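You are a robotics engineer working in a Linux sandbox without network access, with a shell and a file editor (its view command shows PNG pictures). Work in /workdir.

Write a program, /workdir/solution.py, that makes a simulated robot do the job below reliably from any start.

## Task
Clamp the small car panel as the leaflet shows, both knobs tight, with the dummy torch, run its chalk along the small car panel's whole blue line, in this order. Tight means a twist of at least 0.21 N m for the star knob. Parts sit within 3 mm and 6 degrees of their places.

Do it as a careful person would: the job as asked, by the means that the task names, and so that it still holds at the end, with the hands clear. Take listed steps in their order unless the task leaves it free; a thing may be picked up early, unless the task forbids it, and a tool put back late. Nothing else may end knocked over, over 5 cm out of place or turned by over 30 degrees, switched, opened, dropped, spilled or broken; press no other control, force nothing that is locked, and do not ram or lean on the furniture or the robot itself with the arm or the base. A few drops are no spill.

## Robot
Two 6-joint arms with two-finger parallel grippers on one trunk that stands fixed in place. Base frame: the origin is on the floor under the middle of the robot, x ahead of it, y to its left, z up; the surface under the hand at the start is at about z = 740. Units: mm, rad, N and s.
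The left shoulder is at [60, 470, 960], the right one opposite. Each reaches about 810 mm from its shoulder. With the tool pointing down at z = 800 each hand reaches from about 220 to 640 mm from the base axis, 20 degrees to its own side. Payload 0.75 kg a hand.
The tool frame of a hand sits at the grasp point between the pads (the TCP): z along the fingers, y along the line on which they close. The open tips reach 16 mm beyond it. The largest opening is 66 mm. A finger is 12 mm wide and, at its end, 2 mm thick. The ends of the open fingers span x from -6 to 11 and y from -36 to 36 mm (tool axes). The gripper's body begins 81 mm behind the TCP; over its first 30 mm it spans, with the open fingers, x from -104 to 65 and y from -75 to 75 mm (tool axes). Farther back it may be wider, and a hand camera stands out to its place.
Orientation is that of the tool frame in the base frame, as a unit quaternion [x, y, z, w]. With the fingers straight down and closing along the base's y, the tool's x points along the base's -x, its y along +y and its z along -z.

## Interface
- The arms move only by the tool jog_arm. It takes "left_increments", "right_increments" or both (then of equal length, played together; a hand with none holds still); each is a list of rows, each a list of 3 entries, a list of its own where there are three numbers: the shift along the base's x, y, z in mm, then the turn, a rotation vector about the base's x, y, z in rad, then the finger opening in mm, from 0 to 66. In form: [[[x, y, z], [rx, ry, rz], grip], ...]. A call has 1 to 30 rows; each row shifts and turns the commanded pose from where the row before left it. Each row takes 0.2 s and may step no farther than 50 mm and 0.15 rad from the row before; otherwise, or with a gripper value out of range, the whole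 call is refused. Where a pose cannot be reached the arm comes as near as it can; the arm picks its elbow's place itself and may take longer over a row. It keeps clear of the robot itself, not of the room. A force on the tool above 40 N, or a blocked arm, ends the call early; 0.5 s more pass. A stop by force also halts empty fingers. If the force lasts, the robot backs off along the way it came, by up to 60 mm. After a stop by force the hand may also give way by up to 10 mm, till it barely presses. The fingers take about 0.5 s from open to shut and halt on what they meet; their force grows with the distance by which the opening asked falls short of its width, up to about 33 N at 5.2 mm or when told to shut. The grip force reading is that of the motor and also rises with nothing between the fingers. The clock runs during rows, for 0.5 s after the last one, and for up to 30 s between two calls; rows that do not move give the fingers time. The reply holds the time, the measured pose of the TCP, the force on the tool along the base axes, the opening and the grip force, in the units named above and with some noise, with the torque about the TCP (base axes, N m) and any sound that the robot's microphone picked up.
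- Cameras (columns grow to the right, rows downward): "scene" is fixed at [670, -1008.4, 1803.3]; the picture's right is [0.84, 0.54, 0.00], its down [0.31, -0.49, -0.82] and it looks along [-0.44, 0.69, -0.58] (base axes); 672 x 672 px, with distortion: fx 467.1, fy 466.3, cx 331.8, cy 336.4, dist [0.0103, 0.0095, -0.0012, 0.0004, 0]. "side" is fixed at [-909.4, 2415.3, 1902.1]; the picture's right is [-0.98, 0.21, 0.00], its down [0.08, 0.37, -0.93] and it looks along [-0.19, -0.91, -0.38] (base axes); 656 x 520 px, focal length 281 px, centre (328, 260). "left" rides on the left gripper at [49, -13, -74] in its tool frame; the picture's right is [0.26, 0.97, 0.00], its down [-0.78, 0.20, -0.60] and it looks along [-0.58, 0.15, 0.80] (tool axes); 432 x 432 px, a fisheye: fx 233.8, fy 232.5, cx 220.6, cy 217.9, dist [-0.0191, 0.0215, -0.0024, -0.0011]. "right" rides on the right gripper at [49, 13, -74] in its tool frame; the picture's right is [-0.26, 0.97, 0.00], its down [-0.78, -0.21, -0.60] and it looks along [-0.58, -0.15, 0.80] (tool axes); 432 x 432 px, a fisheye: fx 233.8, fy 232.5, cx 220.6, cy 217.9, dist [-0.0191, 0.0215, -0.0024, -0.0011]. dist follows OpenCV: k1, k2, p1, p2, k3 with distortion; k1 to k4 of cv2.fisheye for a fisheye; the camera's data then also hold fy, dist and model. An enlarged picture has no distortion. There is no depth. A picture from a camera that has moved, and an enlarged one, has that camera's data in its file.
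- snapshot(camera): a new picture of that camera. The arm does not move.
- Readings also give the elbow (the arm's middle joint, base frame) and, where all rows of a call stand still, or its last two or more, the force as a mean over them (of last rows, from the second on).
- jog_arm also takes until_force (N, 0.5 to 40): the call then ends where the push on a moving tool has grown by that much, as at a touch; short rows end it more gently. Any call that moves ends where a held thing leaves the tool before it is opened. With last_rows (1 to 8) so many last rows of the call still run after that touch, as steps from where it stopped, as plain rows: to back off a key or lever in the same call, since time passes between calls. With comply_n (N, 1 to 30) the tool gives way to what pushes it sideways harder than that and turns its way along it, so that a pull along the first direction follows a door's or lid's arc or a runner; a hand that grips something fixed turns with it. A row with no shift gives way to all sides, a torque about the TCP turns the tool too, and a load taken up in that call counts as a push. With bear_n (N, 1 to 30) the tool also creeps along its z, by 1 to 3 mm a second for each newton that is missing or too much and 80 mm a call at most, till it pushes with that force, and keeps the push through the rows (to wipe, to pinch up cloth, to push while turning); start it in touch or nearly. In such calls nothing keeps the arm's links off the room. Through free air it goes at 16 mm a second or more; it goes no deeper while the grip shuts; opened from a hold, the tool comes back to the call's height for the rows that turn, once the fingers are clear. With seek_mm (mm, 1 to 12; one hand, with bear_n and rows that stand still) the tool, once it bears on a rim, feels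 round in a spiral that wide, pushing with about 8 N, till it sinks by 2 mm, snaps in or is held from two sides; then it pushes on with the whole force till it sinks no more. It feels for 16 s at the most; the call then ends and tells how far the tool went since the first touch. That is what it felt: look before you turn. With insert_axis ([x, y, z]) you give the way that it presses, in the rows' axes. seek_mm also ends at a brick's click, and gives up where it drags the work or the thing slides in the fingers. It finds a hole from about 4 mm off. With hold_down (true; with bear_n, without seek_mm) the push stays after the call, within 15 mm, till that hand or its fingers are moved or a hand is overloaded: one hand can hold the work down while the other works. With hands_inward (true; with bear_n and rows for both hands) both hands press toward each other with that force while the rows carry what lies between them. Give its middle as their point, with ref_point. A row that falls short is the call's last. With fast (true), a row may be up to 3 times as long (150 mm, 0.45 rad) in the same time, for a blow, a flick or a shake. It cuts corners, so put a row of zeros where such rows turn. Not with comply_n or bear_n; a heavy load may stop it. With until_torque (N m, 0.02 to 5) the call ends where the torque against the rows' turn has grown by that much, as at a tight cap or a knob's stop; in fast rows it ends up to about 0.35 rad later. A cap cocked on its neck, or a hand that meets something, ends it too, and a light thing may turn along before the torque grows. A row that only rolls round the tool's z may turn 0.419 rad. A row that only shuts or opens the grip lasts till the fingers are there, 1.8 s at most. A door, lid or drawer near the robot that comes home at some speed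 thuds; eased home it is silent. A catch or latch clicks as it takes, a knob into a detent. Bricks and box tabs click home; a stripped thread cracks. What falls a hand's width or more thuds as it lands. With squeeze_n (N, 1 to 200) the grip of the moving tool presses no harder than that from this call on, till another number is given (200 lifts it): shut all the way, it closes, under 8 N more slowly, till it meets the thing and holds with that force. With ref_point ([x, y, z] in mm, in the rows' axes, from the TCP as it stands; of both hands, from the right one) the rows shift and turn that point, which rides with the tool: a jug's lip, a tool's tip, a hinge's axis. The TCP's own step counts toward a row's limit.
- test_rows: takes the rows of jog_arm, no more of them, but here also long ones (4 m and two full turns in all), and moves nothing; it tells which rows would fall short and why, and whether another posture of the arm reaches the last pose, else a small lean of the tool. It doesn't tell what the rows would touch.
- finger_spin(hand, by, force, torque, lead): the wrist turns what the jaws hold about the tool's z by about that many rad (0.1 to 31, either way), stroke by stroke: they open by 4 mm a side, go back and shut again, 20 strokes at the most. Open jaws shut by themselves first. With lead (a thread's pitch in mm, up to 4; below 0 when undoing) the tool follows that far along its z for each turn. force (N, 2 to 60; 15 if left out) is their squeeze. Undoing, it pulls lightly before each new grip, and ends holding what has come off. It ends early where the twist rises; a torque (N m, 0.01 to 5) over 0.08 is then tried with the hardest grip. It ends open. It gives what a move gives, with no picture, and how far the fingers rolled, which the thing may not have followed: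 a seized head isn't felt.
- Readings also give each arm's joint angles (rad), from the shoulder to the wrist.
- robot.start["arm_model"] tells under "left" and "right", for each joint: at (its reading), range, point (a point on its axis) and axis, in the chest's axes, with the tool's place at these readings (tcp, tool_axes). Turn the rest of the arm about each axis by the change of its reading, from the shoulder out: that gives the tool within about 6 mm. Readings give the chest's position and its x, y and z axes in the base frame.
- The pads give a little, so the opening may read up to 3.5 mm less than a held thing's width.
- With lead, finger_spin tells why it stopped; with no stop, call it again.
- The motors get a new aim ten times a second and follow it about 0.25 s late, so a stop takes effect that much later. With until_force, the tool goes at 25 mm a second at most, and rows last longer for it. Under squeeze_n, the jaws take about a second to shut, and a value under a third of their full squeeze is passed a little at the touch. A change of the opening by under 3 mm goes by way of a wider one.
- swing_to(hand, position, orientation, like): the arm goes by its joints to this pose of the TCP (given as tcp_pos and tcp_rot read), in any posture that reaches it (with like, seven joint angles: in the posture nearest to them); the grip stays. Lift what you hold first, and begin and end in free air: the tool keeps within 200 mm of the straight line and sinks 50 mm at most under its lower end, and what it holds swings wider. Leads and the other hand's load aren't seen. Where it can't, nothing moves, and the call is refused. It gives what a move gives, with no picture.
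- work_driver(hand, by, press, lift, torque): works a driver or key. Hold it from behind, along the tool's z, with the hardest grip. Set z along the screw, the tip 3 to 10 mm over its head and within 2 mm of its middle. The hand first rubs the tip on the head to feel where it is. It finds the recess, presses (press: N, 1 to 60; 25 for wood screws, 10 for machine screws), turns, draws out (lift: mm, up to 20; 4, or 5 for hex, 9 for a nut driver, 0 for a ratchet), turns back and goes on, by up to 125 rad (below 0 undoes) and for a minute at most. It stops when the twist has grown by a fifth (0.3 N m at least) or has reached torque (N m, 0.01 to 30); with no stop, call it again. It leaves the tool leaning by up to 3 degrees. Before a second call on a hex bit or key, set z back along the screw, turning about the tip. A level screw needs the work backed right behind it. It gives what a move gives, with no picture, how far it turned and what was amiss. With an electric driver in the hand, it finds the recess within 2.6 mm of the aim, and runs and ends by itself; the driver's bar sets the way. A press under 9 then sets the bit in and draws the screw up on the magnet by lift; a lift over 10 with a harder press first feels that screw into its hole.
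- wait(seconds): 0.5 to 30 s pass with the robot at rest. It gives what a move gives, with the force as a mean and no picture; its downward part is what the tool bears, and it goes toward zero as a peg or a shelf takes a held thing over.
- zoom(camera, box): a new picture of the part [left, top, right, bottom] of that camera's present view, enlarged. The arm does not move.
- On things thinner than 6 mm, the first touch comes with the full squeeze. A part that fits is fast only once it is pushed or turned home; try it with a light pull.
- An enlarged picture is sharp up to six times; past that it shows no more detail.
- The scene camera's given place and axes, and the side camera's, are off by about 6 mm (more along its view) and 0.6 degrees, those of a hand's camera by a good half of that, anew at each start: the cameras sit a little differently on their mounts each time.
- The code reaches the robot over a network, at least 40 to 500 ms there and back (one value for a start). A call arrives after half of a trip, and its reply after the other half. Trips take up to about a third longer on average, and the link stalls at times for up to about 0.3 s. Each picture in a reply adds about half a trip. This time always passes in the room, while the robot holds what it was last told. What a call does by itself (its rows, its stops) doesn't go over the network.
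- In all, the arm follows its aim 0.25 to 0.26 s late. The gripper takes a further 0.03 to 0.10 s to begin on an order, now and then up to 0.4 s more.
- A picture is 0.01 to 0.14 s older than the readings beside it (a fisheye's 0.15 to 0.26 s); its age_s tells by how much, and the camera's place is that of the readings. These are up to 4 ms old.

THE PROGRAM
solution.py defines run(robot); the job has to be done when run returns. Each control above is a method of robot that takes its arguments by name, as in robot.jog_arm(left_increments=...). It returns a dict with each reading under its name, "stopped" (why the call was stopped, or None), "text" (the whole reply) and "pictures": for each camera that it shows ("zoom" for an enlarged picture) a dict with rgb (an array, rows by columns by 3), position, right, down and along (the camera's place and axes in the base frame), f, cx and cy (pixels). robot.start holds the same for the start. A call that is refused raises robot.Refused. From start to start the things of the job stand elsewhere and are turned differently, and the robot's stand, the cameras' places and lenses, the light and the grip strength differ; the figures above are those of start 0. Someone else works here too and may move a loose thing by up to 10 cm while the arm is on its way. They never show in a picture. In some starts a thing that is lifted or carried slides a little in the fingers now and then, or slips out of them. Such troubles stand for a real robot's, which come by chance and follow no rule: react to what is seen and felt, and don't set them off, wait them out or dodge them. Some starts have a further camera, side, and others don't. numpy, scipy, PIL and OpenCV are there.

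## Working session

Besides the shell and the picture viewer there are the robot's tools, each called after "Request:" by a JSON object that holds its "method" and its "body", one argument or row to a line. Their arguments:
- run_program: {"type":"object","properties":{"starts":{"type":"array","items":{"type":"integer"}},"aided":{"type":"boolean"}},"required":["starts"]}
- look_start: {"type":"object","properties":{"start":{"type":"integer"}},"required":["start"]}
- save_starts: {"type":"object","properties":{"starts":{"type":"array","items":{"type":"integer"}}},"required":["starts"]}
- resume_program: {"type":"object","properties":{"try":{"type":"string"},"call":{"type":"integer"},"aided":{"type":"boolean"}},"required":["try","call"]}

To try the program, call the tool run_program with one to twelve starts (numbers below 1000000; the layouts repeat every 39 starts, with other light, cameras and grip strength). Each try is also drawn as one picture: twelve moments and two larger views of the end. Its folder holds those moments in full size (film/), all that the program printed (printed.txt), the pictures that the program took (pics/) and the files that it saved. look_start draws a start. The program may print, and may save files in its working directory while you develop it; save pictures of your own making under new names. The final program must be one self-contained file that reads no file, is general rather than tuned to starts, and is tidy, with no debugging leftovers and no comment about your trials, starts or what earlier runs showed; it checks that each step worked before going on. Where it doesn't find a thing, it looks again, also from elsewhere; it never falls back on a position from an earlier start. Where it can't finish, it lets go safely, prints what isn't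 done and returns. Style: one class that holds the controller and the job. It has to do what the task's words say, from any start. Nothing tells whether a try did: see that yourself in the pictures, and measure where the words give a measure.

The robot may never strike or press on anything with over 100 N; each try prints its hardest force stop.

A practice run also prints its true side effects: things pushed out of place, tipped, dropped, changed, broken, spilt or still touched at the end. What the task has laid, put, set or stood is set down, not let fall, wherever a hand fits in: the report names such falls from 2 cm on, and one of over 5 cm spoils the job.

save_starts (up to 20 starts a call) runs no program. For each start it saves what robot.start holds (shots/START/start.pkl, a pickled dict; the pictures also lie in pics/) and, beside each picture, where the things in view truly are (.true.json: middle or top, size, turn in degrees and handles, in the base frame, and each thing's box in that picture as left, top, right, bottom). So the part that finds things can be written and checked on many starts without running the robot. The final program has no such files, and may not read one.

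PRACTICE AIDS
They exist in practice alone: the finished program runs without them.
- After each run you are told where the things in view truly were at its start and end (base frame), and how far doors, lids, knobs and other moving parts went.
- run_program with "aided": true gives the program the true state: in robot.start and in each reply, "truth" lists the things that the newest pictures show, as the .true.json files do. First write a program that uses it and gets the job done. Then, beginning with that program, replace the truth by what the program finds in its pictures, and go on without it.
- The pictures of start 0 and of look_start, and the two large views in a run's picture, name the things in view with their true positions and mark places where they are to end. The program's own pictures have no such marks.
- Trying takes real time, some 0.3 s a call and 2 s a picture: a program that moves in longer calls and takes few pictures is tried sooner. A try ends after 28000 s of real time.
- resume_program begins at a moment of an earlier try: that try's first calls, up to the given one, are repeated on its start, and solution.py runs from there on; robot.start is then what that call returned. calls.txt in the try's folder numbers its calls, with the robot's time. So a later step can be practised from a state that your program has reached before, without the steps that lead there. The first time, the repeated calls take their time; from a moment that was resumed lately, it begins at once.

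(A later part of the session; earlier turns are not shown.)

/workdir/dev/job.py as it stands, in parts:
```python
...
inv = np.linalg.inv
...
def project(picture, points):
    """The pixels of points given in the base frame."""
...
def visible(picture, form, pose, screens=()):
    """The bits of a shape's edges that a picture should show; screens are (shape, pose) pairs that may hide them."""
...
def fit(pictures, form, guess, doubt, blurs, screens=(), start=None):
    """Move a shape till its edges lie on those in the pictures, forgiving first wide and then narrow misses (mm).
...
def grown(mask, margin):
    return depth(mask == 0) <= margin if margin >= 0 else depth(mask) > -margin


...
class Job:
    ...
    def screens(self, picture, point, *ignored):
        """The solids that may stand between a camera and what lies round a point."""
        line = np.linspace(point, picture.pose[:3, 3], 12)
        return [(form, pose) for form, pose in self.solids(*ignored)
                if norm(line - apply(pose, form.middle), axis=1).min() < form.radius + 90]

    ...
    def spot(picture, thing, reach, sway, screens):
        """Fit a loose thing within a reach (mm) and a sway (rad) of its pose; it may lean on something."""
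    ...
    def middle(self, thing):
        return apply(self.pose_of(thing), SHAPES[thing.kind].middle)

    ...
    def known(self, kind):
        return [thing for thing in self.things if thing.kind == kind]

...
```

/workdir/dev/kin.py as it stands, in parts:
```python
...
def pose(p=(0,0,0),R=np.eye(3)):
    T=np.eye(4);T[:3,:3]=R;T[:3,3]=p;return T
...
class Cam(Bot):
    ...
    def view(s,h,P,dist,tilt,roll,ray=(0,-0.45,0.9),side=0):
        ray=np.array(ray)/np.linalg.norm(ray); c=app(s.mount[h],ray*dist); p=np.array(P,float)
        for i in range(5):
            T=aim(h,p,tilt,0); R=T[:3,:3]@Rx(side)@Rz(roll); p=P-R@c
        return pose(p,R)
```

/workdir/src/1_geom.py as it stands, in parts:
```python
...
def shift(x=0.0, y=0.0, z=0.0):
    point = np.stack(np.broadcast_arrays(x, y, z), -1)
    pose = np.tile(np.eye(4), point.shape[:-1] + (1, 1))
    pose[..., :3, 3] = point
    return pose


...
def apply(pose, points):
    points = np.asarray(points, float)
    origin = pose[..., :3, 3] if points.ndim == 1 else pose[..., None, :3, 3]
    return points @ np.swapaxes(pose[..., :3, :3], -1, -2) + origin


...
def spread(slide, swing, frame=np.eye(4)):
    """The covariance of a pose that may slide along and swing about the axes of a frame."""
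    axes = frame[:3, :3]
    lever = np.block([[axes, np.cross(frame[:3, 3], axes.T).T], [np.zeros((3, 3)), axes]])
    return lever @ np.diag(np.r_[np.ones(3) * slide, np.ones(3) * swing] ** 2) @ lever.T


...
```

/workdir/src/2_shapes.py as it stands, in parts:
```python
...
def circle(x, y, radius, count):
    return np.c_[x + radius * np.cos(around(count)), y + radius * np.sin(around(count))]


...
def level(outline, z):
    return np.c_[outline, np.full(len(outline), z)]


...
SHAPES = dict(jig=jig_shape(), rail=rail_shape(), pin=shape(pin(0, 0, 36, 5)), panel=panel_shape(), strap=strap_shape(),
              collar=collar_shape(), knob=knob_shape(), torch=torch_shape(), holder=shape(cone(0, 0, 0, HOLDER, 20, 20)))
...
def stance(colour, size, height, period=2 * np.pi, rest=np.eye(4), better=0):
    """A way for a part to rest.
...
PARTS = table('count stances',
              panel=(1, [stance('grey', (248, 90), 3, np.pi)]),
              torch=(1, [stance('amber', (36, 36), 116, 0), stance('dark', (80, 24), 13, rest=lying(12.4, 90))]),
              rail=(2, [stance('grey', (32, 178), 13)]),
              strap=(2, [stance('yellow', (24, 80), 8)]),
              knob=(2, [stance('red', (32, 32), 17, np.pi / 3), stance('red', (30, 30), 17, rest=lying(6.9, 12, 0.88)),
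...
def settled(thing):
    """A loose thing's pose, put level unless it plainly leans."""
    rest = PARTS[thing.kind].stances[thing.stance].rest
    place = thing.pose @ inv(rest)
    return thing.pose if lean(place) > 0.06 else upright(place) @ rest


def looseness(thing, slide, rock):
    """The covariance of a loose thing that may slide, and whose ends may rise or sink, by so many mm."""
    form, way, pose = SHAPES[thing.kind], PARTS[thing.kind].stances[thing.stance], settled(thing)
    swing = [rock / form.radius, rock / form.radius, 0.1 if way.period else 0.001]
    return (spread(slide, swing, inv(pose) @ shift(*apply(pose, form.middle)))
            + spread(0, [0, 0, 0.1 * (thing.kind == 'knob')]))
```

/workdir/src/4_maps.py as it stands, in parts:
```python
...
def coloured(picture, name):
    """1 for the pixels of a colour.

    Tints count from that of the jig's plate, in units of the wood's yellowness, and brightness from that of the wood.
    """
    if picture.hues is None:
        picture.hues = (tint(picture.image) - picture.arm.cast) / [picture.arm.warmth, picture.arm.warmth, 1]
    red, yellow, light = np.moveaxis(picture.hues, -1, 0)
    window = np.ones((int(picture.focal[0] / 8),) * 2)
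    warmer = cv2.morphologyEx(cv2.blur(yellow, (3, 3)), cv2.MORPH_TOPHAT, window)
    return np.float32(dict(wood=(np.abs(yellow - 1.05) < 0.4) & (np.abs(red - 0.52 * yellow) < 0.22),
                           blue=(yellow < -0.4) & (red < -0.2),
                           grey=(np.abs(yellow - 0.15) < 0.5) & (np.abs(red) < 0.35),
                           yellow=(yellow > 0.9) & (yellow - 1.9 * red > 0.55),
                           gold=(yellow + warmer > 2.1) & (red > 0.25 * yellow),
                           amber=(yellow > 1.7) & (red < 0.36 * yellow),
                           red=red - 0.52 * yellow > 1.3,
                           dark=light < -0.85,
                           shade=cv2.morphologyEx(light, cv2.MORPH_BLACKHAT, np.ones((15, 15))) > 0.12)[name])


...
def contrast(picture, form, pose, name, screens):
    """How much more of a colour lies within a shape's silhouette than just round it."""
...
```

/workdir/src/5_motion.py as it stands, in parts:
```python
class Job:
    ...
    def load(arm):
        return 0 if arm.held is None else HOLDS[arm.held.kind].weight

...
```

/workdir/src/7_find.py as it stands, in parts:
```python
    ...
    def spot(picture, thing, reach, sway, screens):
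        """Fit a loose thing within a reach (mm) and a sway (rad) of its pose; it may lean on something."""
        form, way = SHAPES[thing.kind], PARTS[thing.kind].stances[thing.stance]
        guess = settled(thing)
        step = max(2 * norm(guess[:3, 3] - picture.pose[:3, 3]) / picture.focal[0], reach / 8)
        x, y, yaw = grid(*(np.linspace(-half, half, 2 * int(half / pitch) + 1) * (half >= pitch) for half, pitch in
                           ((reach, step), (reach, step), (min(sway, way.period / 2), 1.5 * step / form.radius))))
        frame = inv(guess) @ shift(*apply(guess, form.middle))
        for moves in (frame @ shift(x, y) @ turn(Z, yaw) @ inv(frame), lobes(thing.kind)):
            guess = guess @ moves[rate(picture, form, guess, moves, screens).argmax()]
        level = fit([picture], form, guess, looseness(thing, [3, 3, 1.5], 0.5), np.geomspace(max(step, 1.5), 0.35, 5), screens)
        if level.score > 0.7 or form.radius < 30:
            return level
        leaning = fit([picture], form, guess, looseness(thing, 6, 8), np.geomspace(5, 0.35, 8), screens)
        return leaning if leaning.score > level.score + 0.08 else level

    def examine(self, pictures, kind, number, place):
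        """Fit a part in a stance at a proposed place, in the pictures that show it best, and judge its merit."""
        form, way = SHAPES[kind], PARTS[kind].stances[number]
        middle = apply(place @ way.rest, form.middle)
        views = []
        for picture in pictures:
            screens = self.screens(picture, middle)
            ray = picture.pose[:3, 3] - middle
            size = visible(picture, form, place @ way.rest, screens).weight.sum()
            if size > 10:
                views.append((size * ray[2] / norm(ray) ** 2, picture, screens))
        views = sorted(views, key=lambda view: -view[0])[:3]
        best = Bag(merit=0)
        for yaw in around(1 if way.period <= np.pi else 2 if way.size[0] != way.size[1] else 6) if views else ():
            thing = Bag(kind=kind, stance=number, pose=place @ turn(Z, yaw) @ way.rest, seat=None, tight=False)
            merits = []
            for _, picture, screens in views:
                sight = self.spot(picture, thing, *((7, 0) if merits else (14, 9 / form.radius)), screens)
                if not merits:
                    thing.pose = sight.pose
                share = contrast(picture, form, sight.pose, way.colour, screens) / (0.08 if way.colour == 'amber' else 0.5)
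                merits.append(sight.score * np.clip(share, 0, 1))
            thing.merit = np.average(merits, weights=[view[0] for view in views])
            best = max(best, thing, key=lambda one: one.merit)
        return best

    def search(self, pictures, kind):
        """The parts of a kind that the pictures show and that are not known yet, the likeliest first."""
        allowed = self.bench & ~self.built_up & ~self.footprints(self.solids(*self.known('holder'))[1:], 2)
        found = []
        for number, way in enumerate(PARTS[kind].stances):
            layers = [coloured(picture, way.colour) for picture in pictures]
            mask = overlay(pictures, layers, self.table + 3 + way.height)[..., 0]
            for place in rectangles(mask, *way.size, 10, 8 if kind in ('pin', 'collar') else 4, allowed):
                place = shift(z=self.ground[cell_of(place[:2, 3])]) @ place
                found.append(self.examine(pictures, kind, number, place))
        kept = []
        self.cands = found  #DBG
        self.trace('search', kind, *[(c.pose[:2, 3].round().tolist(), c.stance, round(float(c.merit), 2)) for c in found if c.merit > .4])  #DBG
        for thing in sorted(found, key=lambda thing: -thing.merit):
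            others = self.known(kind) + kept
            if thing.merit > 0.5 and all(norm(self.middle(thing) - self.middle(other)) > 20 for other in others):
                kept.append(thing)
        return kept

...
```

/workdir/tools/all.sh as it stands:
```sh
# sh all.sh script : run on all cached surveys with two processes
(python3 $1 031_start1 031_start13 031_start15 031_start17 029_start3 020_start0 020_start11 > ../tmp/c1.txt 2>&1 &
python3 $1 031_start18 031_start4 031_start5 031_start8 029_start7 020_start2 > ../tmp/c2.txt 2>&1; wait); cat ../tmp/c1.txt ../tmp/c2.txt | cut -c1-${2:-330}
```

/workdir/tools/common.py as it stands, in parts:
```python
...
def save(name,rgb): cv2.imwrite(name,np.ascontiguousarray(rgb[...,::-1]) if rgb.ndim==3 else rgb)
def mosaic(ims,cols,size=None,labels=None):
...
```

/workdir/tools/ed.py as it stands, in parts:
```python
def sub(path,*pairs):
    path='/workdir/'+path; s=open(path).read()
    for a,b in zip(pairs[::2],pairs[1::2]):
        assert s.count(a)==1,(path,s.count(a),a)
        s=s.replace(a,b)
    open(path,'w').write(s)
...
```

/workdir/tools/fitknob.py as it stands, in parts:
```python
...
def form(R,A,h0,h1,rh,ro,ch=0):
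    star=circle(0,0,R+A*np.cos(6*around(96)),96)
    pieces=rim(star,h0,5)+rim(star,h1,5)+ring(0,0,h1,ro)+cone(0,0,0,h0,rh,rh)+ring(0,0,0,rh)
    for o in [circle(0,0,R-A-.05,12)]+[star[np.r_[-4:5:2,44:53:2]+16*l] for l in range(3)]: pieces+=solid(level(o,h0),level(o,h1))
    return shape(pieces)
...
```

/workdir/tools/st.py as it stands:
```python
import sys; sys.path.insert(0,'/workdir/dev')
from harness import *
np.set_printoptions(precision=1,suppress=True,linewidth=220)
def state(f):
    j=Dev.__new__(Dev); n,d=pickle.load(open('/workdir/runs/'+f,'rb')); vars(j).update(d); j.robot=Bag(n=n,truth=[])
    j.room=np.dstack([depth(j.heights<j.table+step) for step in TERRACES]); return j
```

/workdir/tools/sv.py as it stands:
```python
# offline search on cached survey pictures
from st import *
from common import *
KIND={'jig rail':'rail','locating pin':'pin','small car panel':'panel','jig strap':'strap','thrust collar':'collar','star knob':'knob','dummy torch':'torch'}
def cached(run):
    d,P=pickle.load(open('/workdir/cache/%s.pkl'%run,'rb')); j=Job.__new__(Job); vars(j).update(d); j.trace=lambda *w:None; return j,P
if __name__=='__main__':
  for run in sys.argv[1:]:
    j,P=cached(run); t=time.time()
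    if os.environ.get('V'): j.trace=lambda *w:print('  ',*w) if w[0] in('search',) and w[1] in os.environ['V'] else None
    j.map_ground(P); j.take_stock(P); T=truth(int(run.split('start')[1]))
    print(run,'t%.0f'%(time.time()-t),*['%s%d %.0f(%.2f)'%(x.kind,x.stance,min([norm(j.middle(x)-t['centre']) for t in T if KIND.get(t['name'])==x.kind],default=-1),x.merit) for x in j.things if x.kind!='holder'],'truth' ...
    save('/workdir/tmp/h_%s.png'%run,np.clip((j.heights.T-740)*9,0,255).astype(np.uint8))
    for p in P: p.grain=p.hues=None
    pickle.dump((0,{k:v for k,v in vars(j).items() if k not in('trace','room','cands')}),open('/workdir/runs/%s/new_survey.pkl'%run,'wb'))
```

View /workdir/tmp/a.png

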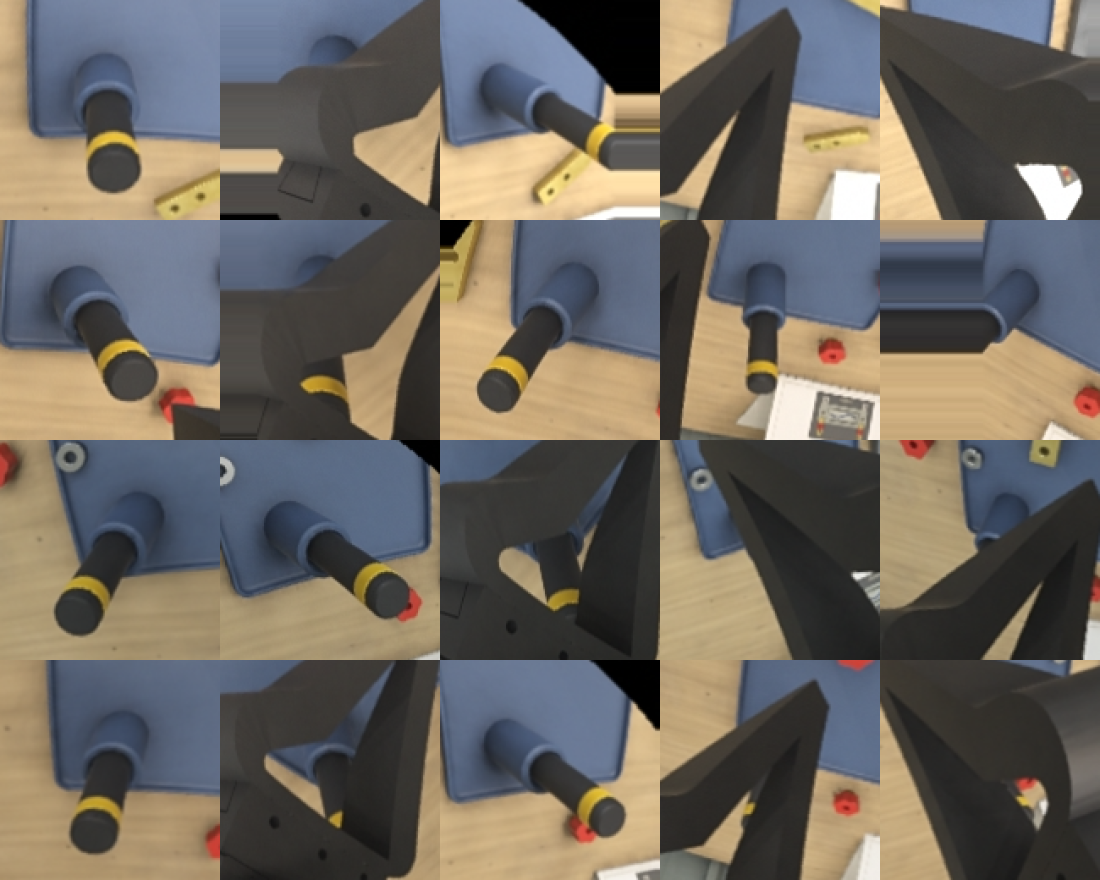

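```bash
cd /workdir/tools && python3 - <<'E'
from ed import *
sub('/workdir/src/2_shapes.py',"stance('amber', (36, 36), 116, 0)","stance('dark', (24, 24), 112, 0)")
sub('/workdir/src/4_maps.py',"""                           amber=(yellow > 1.7) & (red < 0.36 * yellow),
""","")
sub('/workdir/src/7_find.py',"""        if level.score > 0.7 or form.radius < 30:
            return level
        leaning = fit([picture], form, guess, looseness(thing, 6, 8), np.geomspace(5, 0.35, 8), screens)
        return leaning if leaning.score > level.score + 0.08 else level
""","""        return level
""","""share = contrast(picture, form, sight.pose, way.colour, screens) / (0.08 if way.colour == 'amber' else 0.5)
                merits.append(sight.score * np.clip(share, 0, 1))""","""merits.append(sight.score * np.clip(2 * contrast(picture, form, sight.pose, way.colour, screens), 0, 1))""")
E
sh ../build.sh; V=torch,knob,pin sh all.sh sv.py 400
```

```text
   search torch
   search knob ([492.0, -103.0], 0, 0.86) ([633.0, -112.0], 0, 0.82) ([482.0, -110.0], 1, 0.58) ([641.0, -115.0], 1, 0.64) ([486.0, -109.0], 2, 0.43) ([627.0, -100.0], 2, 0.43) ([637.0, -113.0], 3, 0.51) ([492.0, -103.0], 3, 0.5)
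   search pin ([664.0, 40.0], 0, 0.82) ([694.0, 302.0], 0, 0.79) ([719.0, 304.0], 1, 0.56) ([685.0, 58.0], 1, 0.5) ([395.0, -676.0], 1, 0.57)
031_start1 t31 panel0 11(0.83) rail0 11(0.80) rail0 9(0.79) strap0 8(0.85) strap0 4(0.82) knob0 8(0.86) knob0 8(0.82) pin0 12(0.82) pin0 12(0.79) collar0 4(0.83) collar0 6(0.78) truth 12
   search torch
   search knob ([352.0, -159.0], 0, 0.82) ([385.0, -360.0], 0, 0.84) ([393.0, -352.0], 1, 0.61) ([362.0, -152.0], 1, 0.58) ([396.0, -363.0], 2, 0.46) ([348.0, -175.0], 2, 0.47) ([398.0, -358.0], 2, 0.44) ([387.0, -362.0], 3, 0.54) ([354.0, -161.0], 3, 0.49)
   search pin ([346.0, 148.0], 0, 0.79) ([487.0, 280.0], 0, 0.71)
031_start13 t35 panel0 4(0.81) rail0 23(0.80) rail0 5(0.77) strap0 3(0.83) strap0 3(0.77) knob0 2(0.84) knob0 3(0.82) pin0 6(0.79) pin0 4(0.71) collar0 4(0.82) collar0 2(0.79) truth 12
   search torch ([558.0, -370.0], 0, 0.54)
   search knob ([389.0, -519.0], 0, 0.82) ([659.0, -256.0], 0, 0.83) ([403.0, -529.0], 1, 0.62) ([669.0, -263.0], 1, 0.65) ([383.0, -506.0], 2, 0.45) ([672.0, -261.0], 2, 0.59) ([658.0, -263.0], 2, 0.47) ([392.0, -521.0], 3, 0.52) ([664.0, -255.0], 3, 0.56)
   search pin ([322.0, -140.0], 0, 0.78) ([492.0, 216.0], 0, 0.74) ([318.0, -155.0], 1, 0.42)
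031_start15 t32 panel0 7(0.84) torch0 7(0.54) rail0 5(0.79) rail0 4(0.78) strap0 7(0.77) strap0 7(0.72) knob0 8(0.83) knob0 7(0.82) pin0 3(0.78) pin0 5(0.74) collar0 5(0.76) collar0 4(0.76) truth 12
   search torch ([499.0, -228.0], 0, 0.66)
   search knob ([352.0, -130.0], 0, 0.83) ([324.0, -357.0], 0, 0.79) ([324.0, -374.0], 1, 0.48) ([345.0, -140.0], 1, 0.57) ([357.0, -139.0], 2, 0.46) ([325.0, -358.0], 3, 0.47) ([352.0, -131.0], 3, 0.51)
   search pin ([374.0, 557.0], 0, 0.77) ([765.0, 345.0], 0, 0.76) ([788.0, 351.0], 1, 0.59) ([360.0, -670.0], 1, 0.58)
031_start17 t30 panel0 8(0.86) torch0 10(0.66) rail0 5(0.83) rail0 7(0.74) strap0 7(0.89) strap0 7(0.55) knob0 7(0.83) knob0 10(0.79) pin0 6(0.77) pin0 6(0.76) collar0 9(0.79) collar0 10(0.73) truth 12
   search torch
   search knob ([359.0, -237.0], 0, 0.77) ([369.0, 126.0], 0, 0.81) ([369.0, 138.0], 1, 0.5) ([373.0, -230.0], 1, 0.54) ([356.0, -251.0], 2, 0.42) ([369.0, 126.0], 3, 0.48) ([362.0, -236.0], 3, 0.45)
   search pin ([290.0, 90.0], 0, 0.78) ([348.0, 309.0], 0, 0.75)
029_start3 t27 panel0 3(0.84) rail0 15(0.85) rail0 3(0.79) strap0 4(0.82) strap0 5(0.67) knob0 3(0.81) knob0 4(0.77) pin0 3(0.78) pin0 2(0.75) collar0 5(0.83) collar0 5(0.75) truth 12
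   search torch ([581.0, -310.0], 0, 0.62)
   search knob ([587.0, -381.0], 0, 0.82) ([523.0, -288.0], 0, 0.8) ([522.0, -277.0], 1, 0.54) ([596.0, -374.0], 1, 0.58) ([598.0, -387.0], 2, 0.45) ([597.0, -388.0], 2, 0.45) ([531.0, -284.0], 2, 0.47) ([522.0, -288.0], 3, 0.51) ([590.0, -384.0], 3, 0.55)
   search pin ([530.0, -584.0], 0, 0.4) ([405.0, 268.0], 0, 0.76) ([330.0, 202.0], 0, 0.77)
020_start0 t25 panel0 11(0.87) torch0 8(0.62) rail0 9(0.79) rail0 17(0.72) strap0 5(0.65) strap0 4(0.51) knob0 8(0.82) knob0 7(0.80) pin0 6(0.77) pin0 8(0.76) collar0 5(0.79) collar0 9(0.77) truth 12
   search torch ([505.0, -224.0], 0, 0.63)
   search knob ([353.0, -55.0], 0, 0.81) ([372.0, 162.0], 0, 0.8) ([371.0, 151.0], 1, 0.54) ([353.0, -65.0], 1, 0.57) ([372.0, 162.0], 3, 0.5) ([355.0, -54.0], 3, 0.53)
   search pin ([275.0, 133.0], 0, 0.78) ([473.0, -493.0], 0, 0.4) ([326.0, 101.0], 0, 0.61) ([395.0, -671.0], 1, 0.62) ([445.0, -672.0], 1, 0.56) ([354.0, -672.0], 1, 0.5)
020_start11 t25 panel0 2(0.89) torch0 2(0.63) rail0 1(0.79) rail0 2(0.75) strap0 3(0.77) strap0 3(0.63) knob0 2(0.81) knob0 0(0.80) pin0 2(0.78) pin1 774(0.62) collar0 2(0.77) collar0 0(0.60) truth 12
   search torch
   search knob ([447.0, -270.0], 0, 0.82) ([668.0, -226.0], 0, 0.83) ([450.0, -283.0], 1, 0.57) ([678.0, -232.0], 1, 0.65) ([457.0, -259.0], 2, 0.46) ([684.0, -232.0], 2, 0.56) ([683.0, -234.0], 2, 0.58) ([439.0, -257.0], 2, 0.44) ([447.0, -271.0], 3, 0.53) ([666.0, -227.0], 3, 0.5)
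   search pin ([327.0, 83.0], 0, 0.79) ([302.0, -83.0], 0, 0.77)
031_start18 t31 panel0 4(0.87) rail0 4(0.78) rail0 18(0.77) strap0 4(0.83) strap0 3(0.80) knob0 4(0.83) knob0 4(0.82) pin0 5(0.79) pin0 3(0.77) collar0 6(0.85) collar0 3(0.80) truth 12
   search torch
   search knob ([521.0, -264.0], 0, 0.82) ([676.0, -90.0], 0, 0.78) ([534.0, -265.0], 1, 0.58) ([686.0, -90.0], 1, 0.69) ([518.0, -255.0], 2, 0.43) ([691.0, -90.0], 2, 0.64) ([690.0, -90.0], 2, 0.65) ([521.0, -264.0], 3, 0.53) ([682.0, -88.0], 3, 0.51)
   search pin ([359.0, -79.0], 0, 0.74) ([314.0, 371.0], 0, 0.77)
031_start4 t33 panel0 4(0.82) rail0 7(0.82) rail0 5(0.79) strap0 5(0.83) strap0 4(0.82) knob0 3(0.82) knob0 4(0.78) pin0 3(0.77) pin0 3(0.74) collar0 4(0.79) collar0 5(0.77) truth 12
   search torch
   search knob ([491.0, -470.0], 0, 0.84) ([649.0, -268.0], 0, 0.84) ([491.0, -482.0], 1, 0.55) ([659.0, -269.0], 1, 0.71) ([662.0, -273.0], 2, 0.64) ([497.0, -477.0], 2, 0.45) ([491.0, -471.0], 3, 0.56) ([654.0, -268.0], 3, 0.57)
   search pin ([769.0, 248.0], 0, 0.79) ([369.0, 8.0], 0, 0.79) ([770.0, 248.0], 0, 0.79) ([767.0, 248.0], 1, 0.5)
031_start5 t32 panel0 5(0.89) rail0 16(0.79) rail0 4(0.78) strap0 4(0.89) strap0 6(0.59) knob0 4(0.84) knob0 3(0.84) pin0 4(0.79) pin0 470(0.79) collar0 4(0.83) collar0 3(0.82) truth 11
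   search torch ([614.0, -231.0], 0, 0.62)
   search knob ([644.0, -141.0], 0, 0.83) ([719.0, -261.0], 0, 0.78) ([655.0, -137.0], 1, 0.61) ([730.0, -262.0], 1, 0.65) ([645.0, -149.0], 2, 0.57) ([723.0, -272.0], 2, 0.41) ([658.0, -142.0], 2, 0.61) ([729.0, -271.0], 2, 0.52) ([650.0, -143.0], 3, 0.57) ([726.0, -261.0], 3, 0.53)
   search pin ([418.0, 342.0], 0, 0.79) ([606.0, 260.0], 0, 0.76) ([441.0, -672.0], 1, 0.52)
031_start8 t30 panel0 6(0.76) torch0 5(0.62) rail0 6(0.80) rail0 14(0.78) strap0 6(0.85) strap0 6(0.82) knob0 9(0.83) knob0 148(0.78) pin0 6(0.79) pin0 6(0.76) collar0 7(0.82) collar0 7(0.81) truth 11
   search torch
   search knob ([670.0, -69.0], 0, 0.85) ([654.0, -291.0], 0, 0.68) ([680.0, -68.0], 1, 0.73) ([652.0, -292.0], 1, 0.53) ([652.0, -313.0], 2, 0.44) ([685.0, -67.0], 2, 0.69) ([684.0, -68.0], 2, 0.69) ([665.0, -285.0], 2, 0.48) ([675.0, -73.0], 3, 0.48) ([660.0, -292.0], 3, 0.48)
   search pin ([560.0, 557.0], 0, 0.76) ([307.0, 185.0], 0, 0.8) ([573.0, 565.0], 1, 0.57) ([307.0, 192.0], 1, 0.42)
029_start7 t27 panel0 5(0.82) rail0 13(0.76) rail0 5(0.75) strap0 5(0.84) strap0 7(0.77) knob0 5(0.85) knob0 226(0.68) pin0 6(0.80) pin0 450(0.76) collar0 7(0.84) collar0 5(0.79) truth 10
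   search torch
   search knob ([487.0, -230.0], 0, 0.79) ([336.0, -10.0], 0, 0.8) ([324.0, -9.0], 1, 0.53) ([493.0, -244.0], 1, 0.56) ([496.0, -235.0], 2, 0.42) ([336.0, -10.0], 3, 0.5) ([488.0, -231.0], 3, 0.49)
   search pin ([336.0, 141.0], 0, 0.8) ([302.0, 161.0], 0, 0.81) ([305.0, 151.0], 1, 0.48)
020_start2 t25 panel0 4(0.85) rail0 9(0.79) rail0 4(0.77) strap0 7(0.83) knob0 1(0.80) knob0 5(0.79) pin0 3(0.81) pin0 3(0.80) collar0 8(0.83) collar0 5(0.76) truth 12Traceback (most recent call last):
  File "<stdin>", line 2, in <module>
  File "/workdir/tools/ed.py", line 2, in sub
    path='/workdir/'+path; s=open(path).read()
                             ~~~~^^^^^^
FileNotFoundError: [Errno 2] No such file or directory: '/workdir//workdir/src/2_shapes.py'
```

```bash
cd /workdir/tools && python3 - <<'E'
from ed import *
sub('src/2_shapes.py',"stance('amber', (36, 36), 116, 0)","stance('dark', (24, 24), 112, 0)")
sub('src/4_maps.py',"""                           amber=(yellow > 1.7) & (red < 0.36 * yellow),
""","")
sub('src/7_find.py',"""        if level.score > 0.7 or form.radius < 30:
            return level
        leaning = fit([picture], form, guess, looseness(thing, 6, 8), np.geomspace(5, 0.35, 8), screens)
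        return leaning if leaning.score > level.score + 0.08 else level
""","""        return level
""","""share = contrast(picture, form, sight.pose, way.colour, screens) / (0.08 if way.colour == 'amber' else 0.5)
                merits.append(sight.score * np.clip(share, 0, 1))""","""merits.append(sight.score * np.clip(2 * contrast(picture, form, sight.pose, way.colour, screens), 0, 1))""")
E
sh ../build.sh; V=torch,strap sh all.sh sv.py 400
```

```text
   search torch ([539.0, -220.0], 0, 0.58)
   search strap ([347.0, -159.0], 0, 0.82) ([529.0, -330.0], 0, 0.85)
031_start1 t25 panel0 11(0.83) torch0 7(0.58) rail0 9(0.79) rail0 10(0.67) strap0 8(0.85) strap0 4(0.82) knob0 8(0.86) knob0 8(0.82) pin0 12(0.82) pin0 12(0.79) collar0 4(0.83) collar0 6(0.78) truth 12
   search torch ([557.0, -275.0], 0, 0.52)
   search strap ([444.0, -220.0], 0, 0.83) ([665.0, -181.0], 0, 0.77)
031_start13 t24 panel0 4(0.81) torch0 2(0.52) rail0 5(0.77) rail0 4(0.65) strap0 3(0.83) strap0 3(0.77) knob0 2(0.84) knob0 3(0.82) pin0 6(0.79) pin0 4(0.71) collar0 4(0.82) collar0 2(0.79) truth 12
   search torch ([556.0, -372.0], 0, 0.54)
   search strap ([567.0, -469.0], 0, 0.77) ([651.0, -328.0], 0, 0.72)
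031_start15 t25 panel0 7(0.84) torch0 5(0.54) rail0 5(0.79) rail0 4(0.78) strap0 7(0.77) strap0 7(0.72) knob0 8(0.83) knob0 7(0.82) pin0 3(0.78) pin0 5(0.74) collar0 5(0.76) collar0 4(0.76) truth 12
   search torch
   search strap ([463.0, -165.0], 0, 0.89) ([309.0, -2.0], 0, 0.55)
031_start17 t24 panel0 8(0.86) rail0 5(0.83) rail0 7(0.74) strap0 7(0.89) strap0 7(0.55) knob0 7(0.83) knob0 10(0.79) pin0 6(0.77) pin0 6(0.76) collar0 9(0.79) collar0 10(0.70) truth 12
   search torch ([551.0, -276.0], 0, 0.52)
   search strap ([311.0, -149.0], 0, 0.82) ([337.0, -47.0], 0, 0.67)
029_start3 t26 panel0 3(0.84) torch0 4(0.52) rail0 3(0.77) rail0 1(0.66) strap0 4(0.82) strap0 5(0.67) knob0 3(0.81) knob0 4(0.77) pin0 3(0.78) pin0 2(0.75) collar0 5(0.83) collar0 5(0.75) truth 12
   search torch
   search strap ([398.0, -261.0], 0, 0.65) ([313.0, 38.0], 0, 0.51)
020_start0 t28 panel0 11(0.87) rail0 9(0.79) rail0 11(0.66) strap0 5(0.65) strap0 4(0.51) knob0 8(0.82) knob0 7(0.80) pin0 6(0.77) pin0 8(0.76) collar0 5(0.79) collar0 9(0.77) truth 12
   search torch
   search strap ([465.0, -342.0], 0, 0.77) ([300.0, 14.0], 0, 0.63)
020_start11 t28 panel0 2(0.89) rail0 1(0.79) rail0 2(0.75) strap0 3(0.77) strap0 3(0.63) knob0 2(0.81) knob0 0(0.80) pin0 2(0.78) pin1 774(0.62) collar0 2(0.77) collar0 0(0.60) truth 12
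   search torch ([572.0, -316.0], 0, 0.53)
   search strap ([356.0, -464.0], 0, 0.83) ([478.0, -457.0], 0, 0.8)
031_start18 t25 panel0 4(0.87) torch0 4(0.53) rail0 4(0.78) rail0 4(0.67) strap0 4(0.83) strap0 3(0.80) knob0 4(0.83) knob0 4(0.82) pin0 5(0.79) pin0 3(0.77) collar0 6(0.85) collar0 3(0.80) truth 12
   search torch ([567.0, -279.0], 0, 0.46)
   search strap ([307.0, -327.0], 0, 0.83) ([398.0, -188.0], 0, 0.82)
031_start4 t25 panel0 4(0.82) rail0 5(0.79) rail0 4(0.65) strap0 5(0.83) strap0 4(0.82) knob0 3(0.82) knob0 4(0.78) pin0 3(0.77) pin0 3(0.74) collar0 4(0.79) collar0 5(0.77) truth 12
   search torch ([553.0, -368.0], 0, 0.6) ([551.0, -366.0], 0, 0.44)
   search strap ([444.0, -336.0], 0, 0.89) ([373.0, -125.0], 0, 0.59)
031_start5 t26 panel0 5(0.89) torch0 3(0.60) rail0 4(0.78) rail0 4(0.67) strap0 4(0.89) strap0 6(0.59) knob0 4(0.84) knob0 3(0.84) pin0 4(0.79) pin0 470(0.79) collar0 4(0.83) collar0 3(0.82) truth 11
   search torch ([614.0, -231.0], 0, 0.56)
   search strap ([364.0, -242.0], 0, 0.85) ([470.0, -198.0], 0, 0.82)
031_start8 t25 panel0 6(0.76) torch0 5(0.56) rail0 6(0.80) rail0 6(0.66) strap0 6(0.85) strap0 6(0.82) knob0 9(0.83) knob0 148(0.78) pin0 6(0.79) pin0 6(0.76) collar0 7(0.82) collar0 7(0.81) truth 11
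   search torch ([560.0, -277.0], 0, 0.57)
   search strap ([315.0, -200.0], 0, 0.84) ([406.0, -283.0], 0, 0.77)
029_start7 t25 panel0 5(0.82) torch0 5(0.57) rail0 5(0.73) rail0 5(0.64) strap0 5(0.84) strap0 7(0.77) knob0 5(0.85) knob0 226(0.78) pin0 6(0.80) pin0 450(0.76) collar0 7(0.84) collar0 5(0.79) truth 10
   search torch ([556.0, -279.0], 0, 0.52)
   search strap ([333.0, -372.0], 0, 0.83) ([643.0, -280.0], 0, 0.66)
020_start2 t28 panel0 4(0.85) torch0 6(0.52) rail0 4(0.74) rail0 5(0.67) strap0 7(0.83) strap0 6(0.66) knob0 1(0.80) knob0 5(0.79) pin0 3(0.81) pin0 3(0.80) collar0 8(0.83) collar0 5(0.76) truth 12
```

```bash
cd /workdir/tools && cat > t12.py <<'E'
# t12.py run:kind:index ... overlay of a found thing in its three best pictures
from sv import *
ims=[]
for a in sys.argv[1:]:
    run,kind,i=a.split(':'); j,P=cached(run); j.things=pickle.load(open('/workdir/runs/%s/new_survey.pkl'%run,'rb'))[1]['things']
    t=j.known(kind)[int(i)]; form=SHAPES[kind]; c=j.middle(t); V=[]
    for p in P:
        sc=j.screens(p,c,t); ray=p.pose[:3,3]-c; V.append((visible(p,form,t.pose,sc).weight.sum()*ray[2]/norm(ray)**2,p,sc))
    for w,p,sc in sorted(V,key=lambda v:-v[0])[:3]:
        s=j.spot(p,t,7,0,sc); u=project(p,c); h=int(2.6*form.radius*p.focal[0]/norm(p.pose[:3,3]-c))+10
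        col=PARTS[kind].stances[t.stance].colour
        im=cv2.resize(cv2.getRectSubPix(p.rgb,(h,h),tuple(map(float,u))),(400,400),interpolation=cv2.INTER_CUBIC)
        for x,y in (visible(p,form,s.pose,sc).pixels-u)*400/h+199.5: cv2.circle(im,(int(x*16),int(y*16)),9,(255,0,0),-1,cv2.LINE_AA,4)
        cv2.putText(im,'%.2f con %.2f'%(s.score,contrast(p,form,s.pose,col,sc)),(4,20),0,.6,(255,255,0),2); ims.append(im)
save('/workdir/tmp/a.png',mosaic(ims,3))
E
python3 t12.py 031_start13:rail:1 020_start0:strap:1 031_start17:strap:1
```

```text
(no output)
```

View /workdir/tmp/a.png

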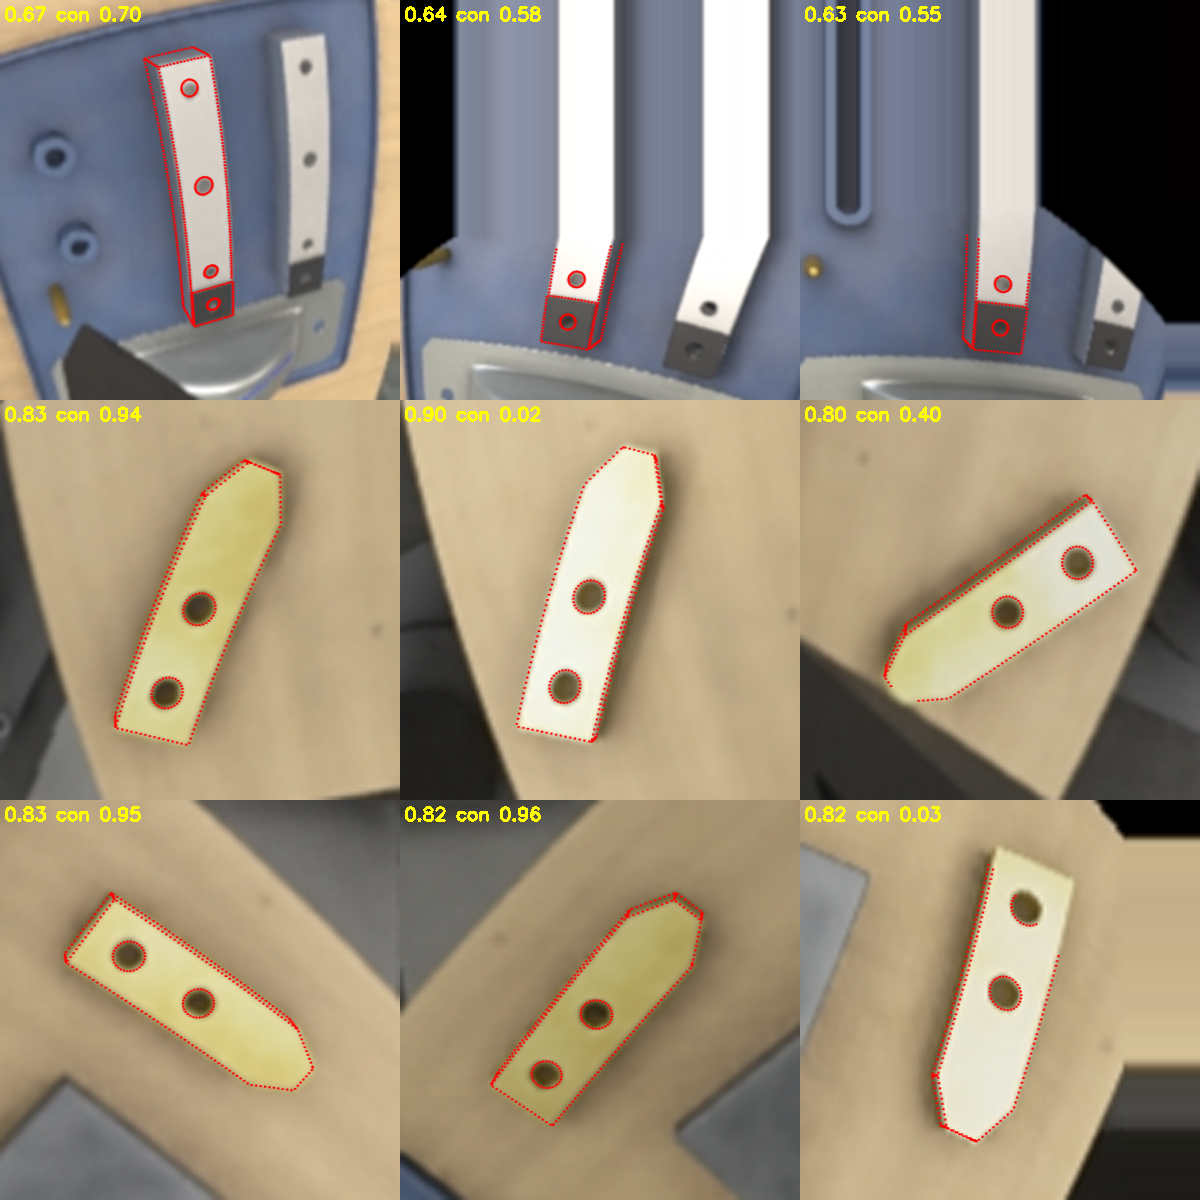

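```bash
cd /workdir/tools && python3 - <<'E'
from ed import *
sub('src/7_find.py',"""        return level
""","""        if level.score > 0.7 or form.radius < 30 or not way.period:
            return level
        leaning = fit([picture], form, guess, looseness(thing, 4, 6), np.geomspace(4, 0.35, 8), screens)
        return leaning if leaning.score > level.score + 0.08 and leaning.found > 1.1 * level.found else level
""","""            merits = []
            for _, picture, screens in views:
                sight = self.spot(picture, thing, *((7, 0) if merits else (14, 9 / form.radius)), screens)
                if not merits:
                    thing.pose = sight.pose
                merits.append(sight.score * np.clip(2 * contrast(picture, form, sight.pose, way.colour, screens), 0, 1))
            thing.merit = np.average(merits, weights=[view[0] for view in views])
""","""            scores, shares = [], []
            for _, picture, screens in views:
                sight = self.spot(picture, thing, *((7, 0) if scores else (14, 9 / form.radius)), screens)
                if not scores:
                    thing.pose = sight.pose
                scores.append(sight.score)
                shares.append(contrast(picture, form, sight.pose, way.colour, screens))
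            thing.merit = np.average(scores, weights=[view[0] for view in views]) * min(2 * max(shares), 1)
""","""            screens = self.screens(picture, middle)
""","""            screens = self.screens(picture, middle) + [(SHAPES['holder'], place)] * ((kind, number) == ('torch', 0))
""","allowed = self.bench & ~self.built_up","allowed = grown(self.bench, -15) & ~self.built_up",
"""sorted(found, key=lambda thing: -thing.merit)""","""sorted(found, key=lambda thing: 0.06 * bool(thing.stance) - thing.merit)""")
sub('src/2_shapes.py',"""    form, way, pose = SHAPES[thing.kind], PARTS[thing.kind].stances[thing.stance], settled(thing)
    swing = [rock / form.radius, rock / form.radius, 0.1 if way.period else 0.001]
    return (spread(slide, swing, inv(pose) @ shift(*apply(pose, form.middle)))
            + spread(0, [0, 0, 0.1 * (thing.kind == 'knob')]))
""","""    form, way = SHAPES[thing.kind], PARTS[thing.kind].stances[thing.stance]
    swing = [*np.divide(way.size[::-1], max(way.size)) * rock / form.radius, 0.1 if way.period else 0.001]
    return spread(slide, swing, shift(*form.middle) @ inv(way.rest)) + spread(0, [0, 0, 0.1 * (thing.kind == 'knob')])
""")
E
sh ../build.sh; V=torch,pin,collar,rail sh all.sh sv.py 300
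```

```text
   search torch ([536.0, -222.0], 0, 0.73)
   search rail ([444.0, 479.0], 0, 0.8) ([450.0, 400.0], 0, 0.68) ([411.0, 40.0], 0, 0.51)
   search pin ([664.0, 40.0], 0, 0.82) ([694.0, 302.0], 0, 0.79) ([689.0, 301.0], 1, 0.61) ([658.0, 52.0], 1, 0.47) ([395.0, -677.0], 1, 0.56) ([384.0, -684.0], 1, 0.44)
Traceback (most recent call last):
  File "/workdir/tools/sv.py", line 11, in <module>
    j.map_ground(P); j.take_stock(P); T=truth(int(run.split('start')[1]))
                     ~~~~~~~~~~~~^^^
  File "/workdir/dev/job.py", line 1103, in take_stock
    found = self.search(pictures, kind)[:self.missing(kind)]
            ~~~~~~~~~~~^^^^^^^^^^^^^^^^
  File "/workdir/dev/job.py", line 1044, in search
    for thing in sorted(found, key=lambda thing: 0.06 * bool(thing.stance) - thing.merit):
                 ~~~~~~^^^^^^^^^^^^^^^^^^^^^^^^^^^^^^^^^^^^^^^^^^^^^^^^^^^^^^^^^^^^^^^^^^
  File "/workdir/dev/job.py", line 1044, in <lambda>
    for thing in sorted(found, key=lambda thing: 0.06 * bool(thing.stance) - thing.merit):
                                                             ^^^^^^^^^^^^
AttributeError: 'types.SimpleNamespace' object has no attribute 'stance'
   search torch ([572.0, -316.0], 0, 0.71)
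   search rail ([435.0, 374.0], 0, 0.67) ([441.0, 299.0], 0, 0.78) ([438.0, 58.0], 0, 0.41) ([543.0, 95.0], 0, 0.45)
   search pin ([327.0, 83.0], 0, 0.79) ([302.0, -83.0], 0, 0.77)
Traceback (most recent call last):
  File "/workdir/tools/sv.py", line 11, in <module>
    j.map_ground(P); j.take_stock(P); T=truth(int(run.split('start')[1]))
                     ~~~~~~~~~~~~^^^
  File "/workdir/dev/job.py", line 1103, in take_stock
    found = self.search(pictures, kind)[:self.missing(kind)]
            ~~~~~~~~~~~^^^^^^^^^^^^^^^^
  File "/workdir/dev/job.py", line 1044, in search
    for thing in sorted(found, key=lambda thing: 0.06 * bool(thing.stance) - thing.merit):
                 ~~~~~~^^^^^^^^^^^^^^^^^^^^^^^^^^^^^^^^^^^^^^^^^^^^^^^^^^^^^^^^^^^^^^^^^^
  File "/workdir/dev/job.py", line 1044, in <lambda>
    for thing in sorted(found, key=lambda thing: 0.06 * bool(thing.stance) - thing.merit):
                                                             ^^^^^^^^^^^^
AttributeError: 'types.SimpleNamespace' object has no attribute 'stance'
```

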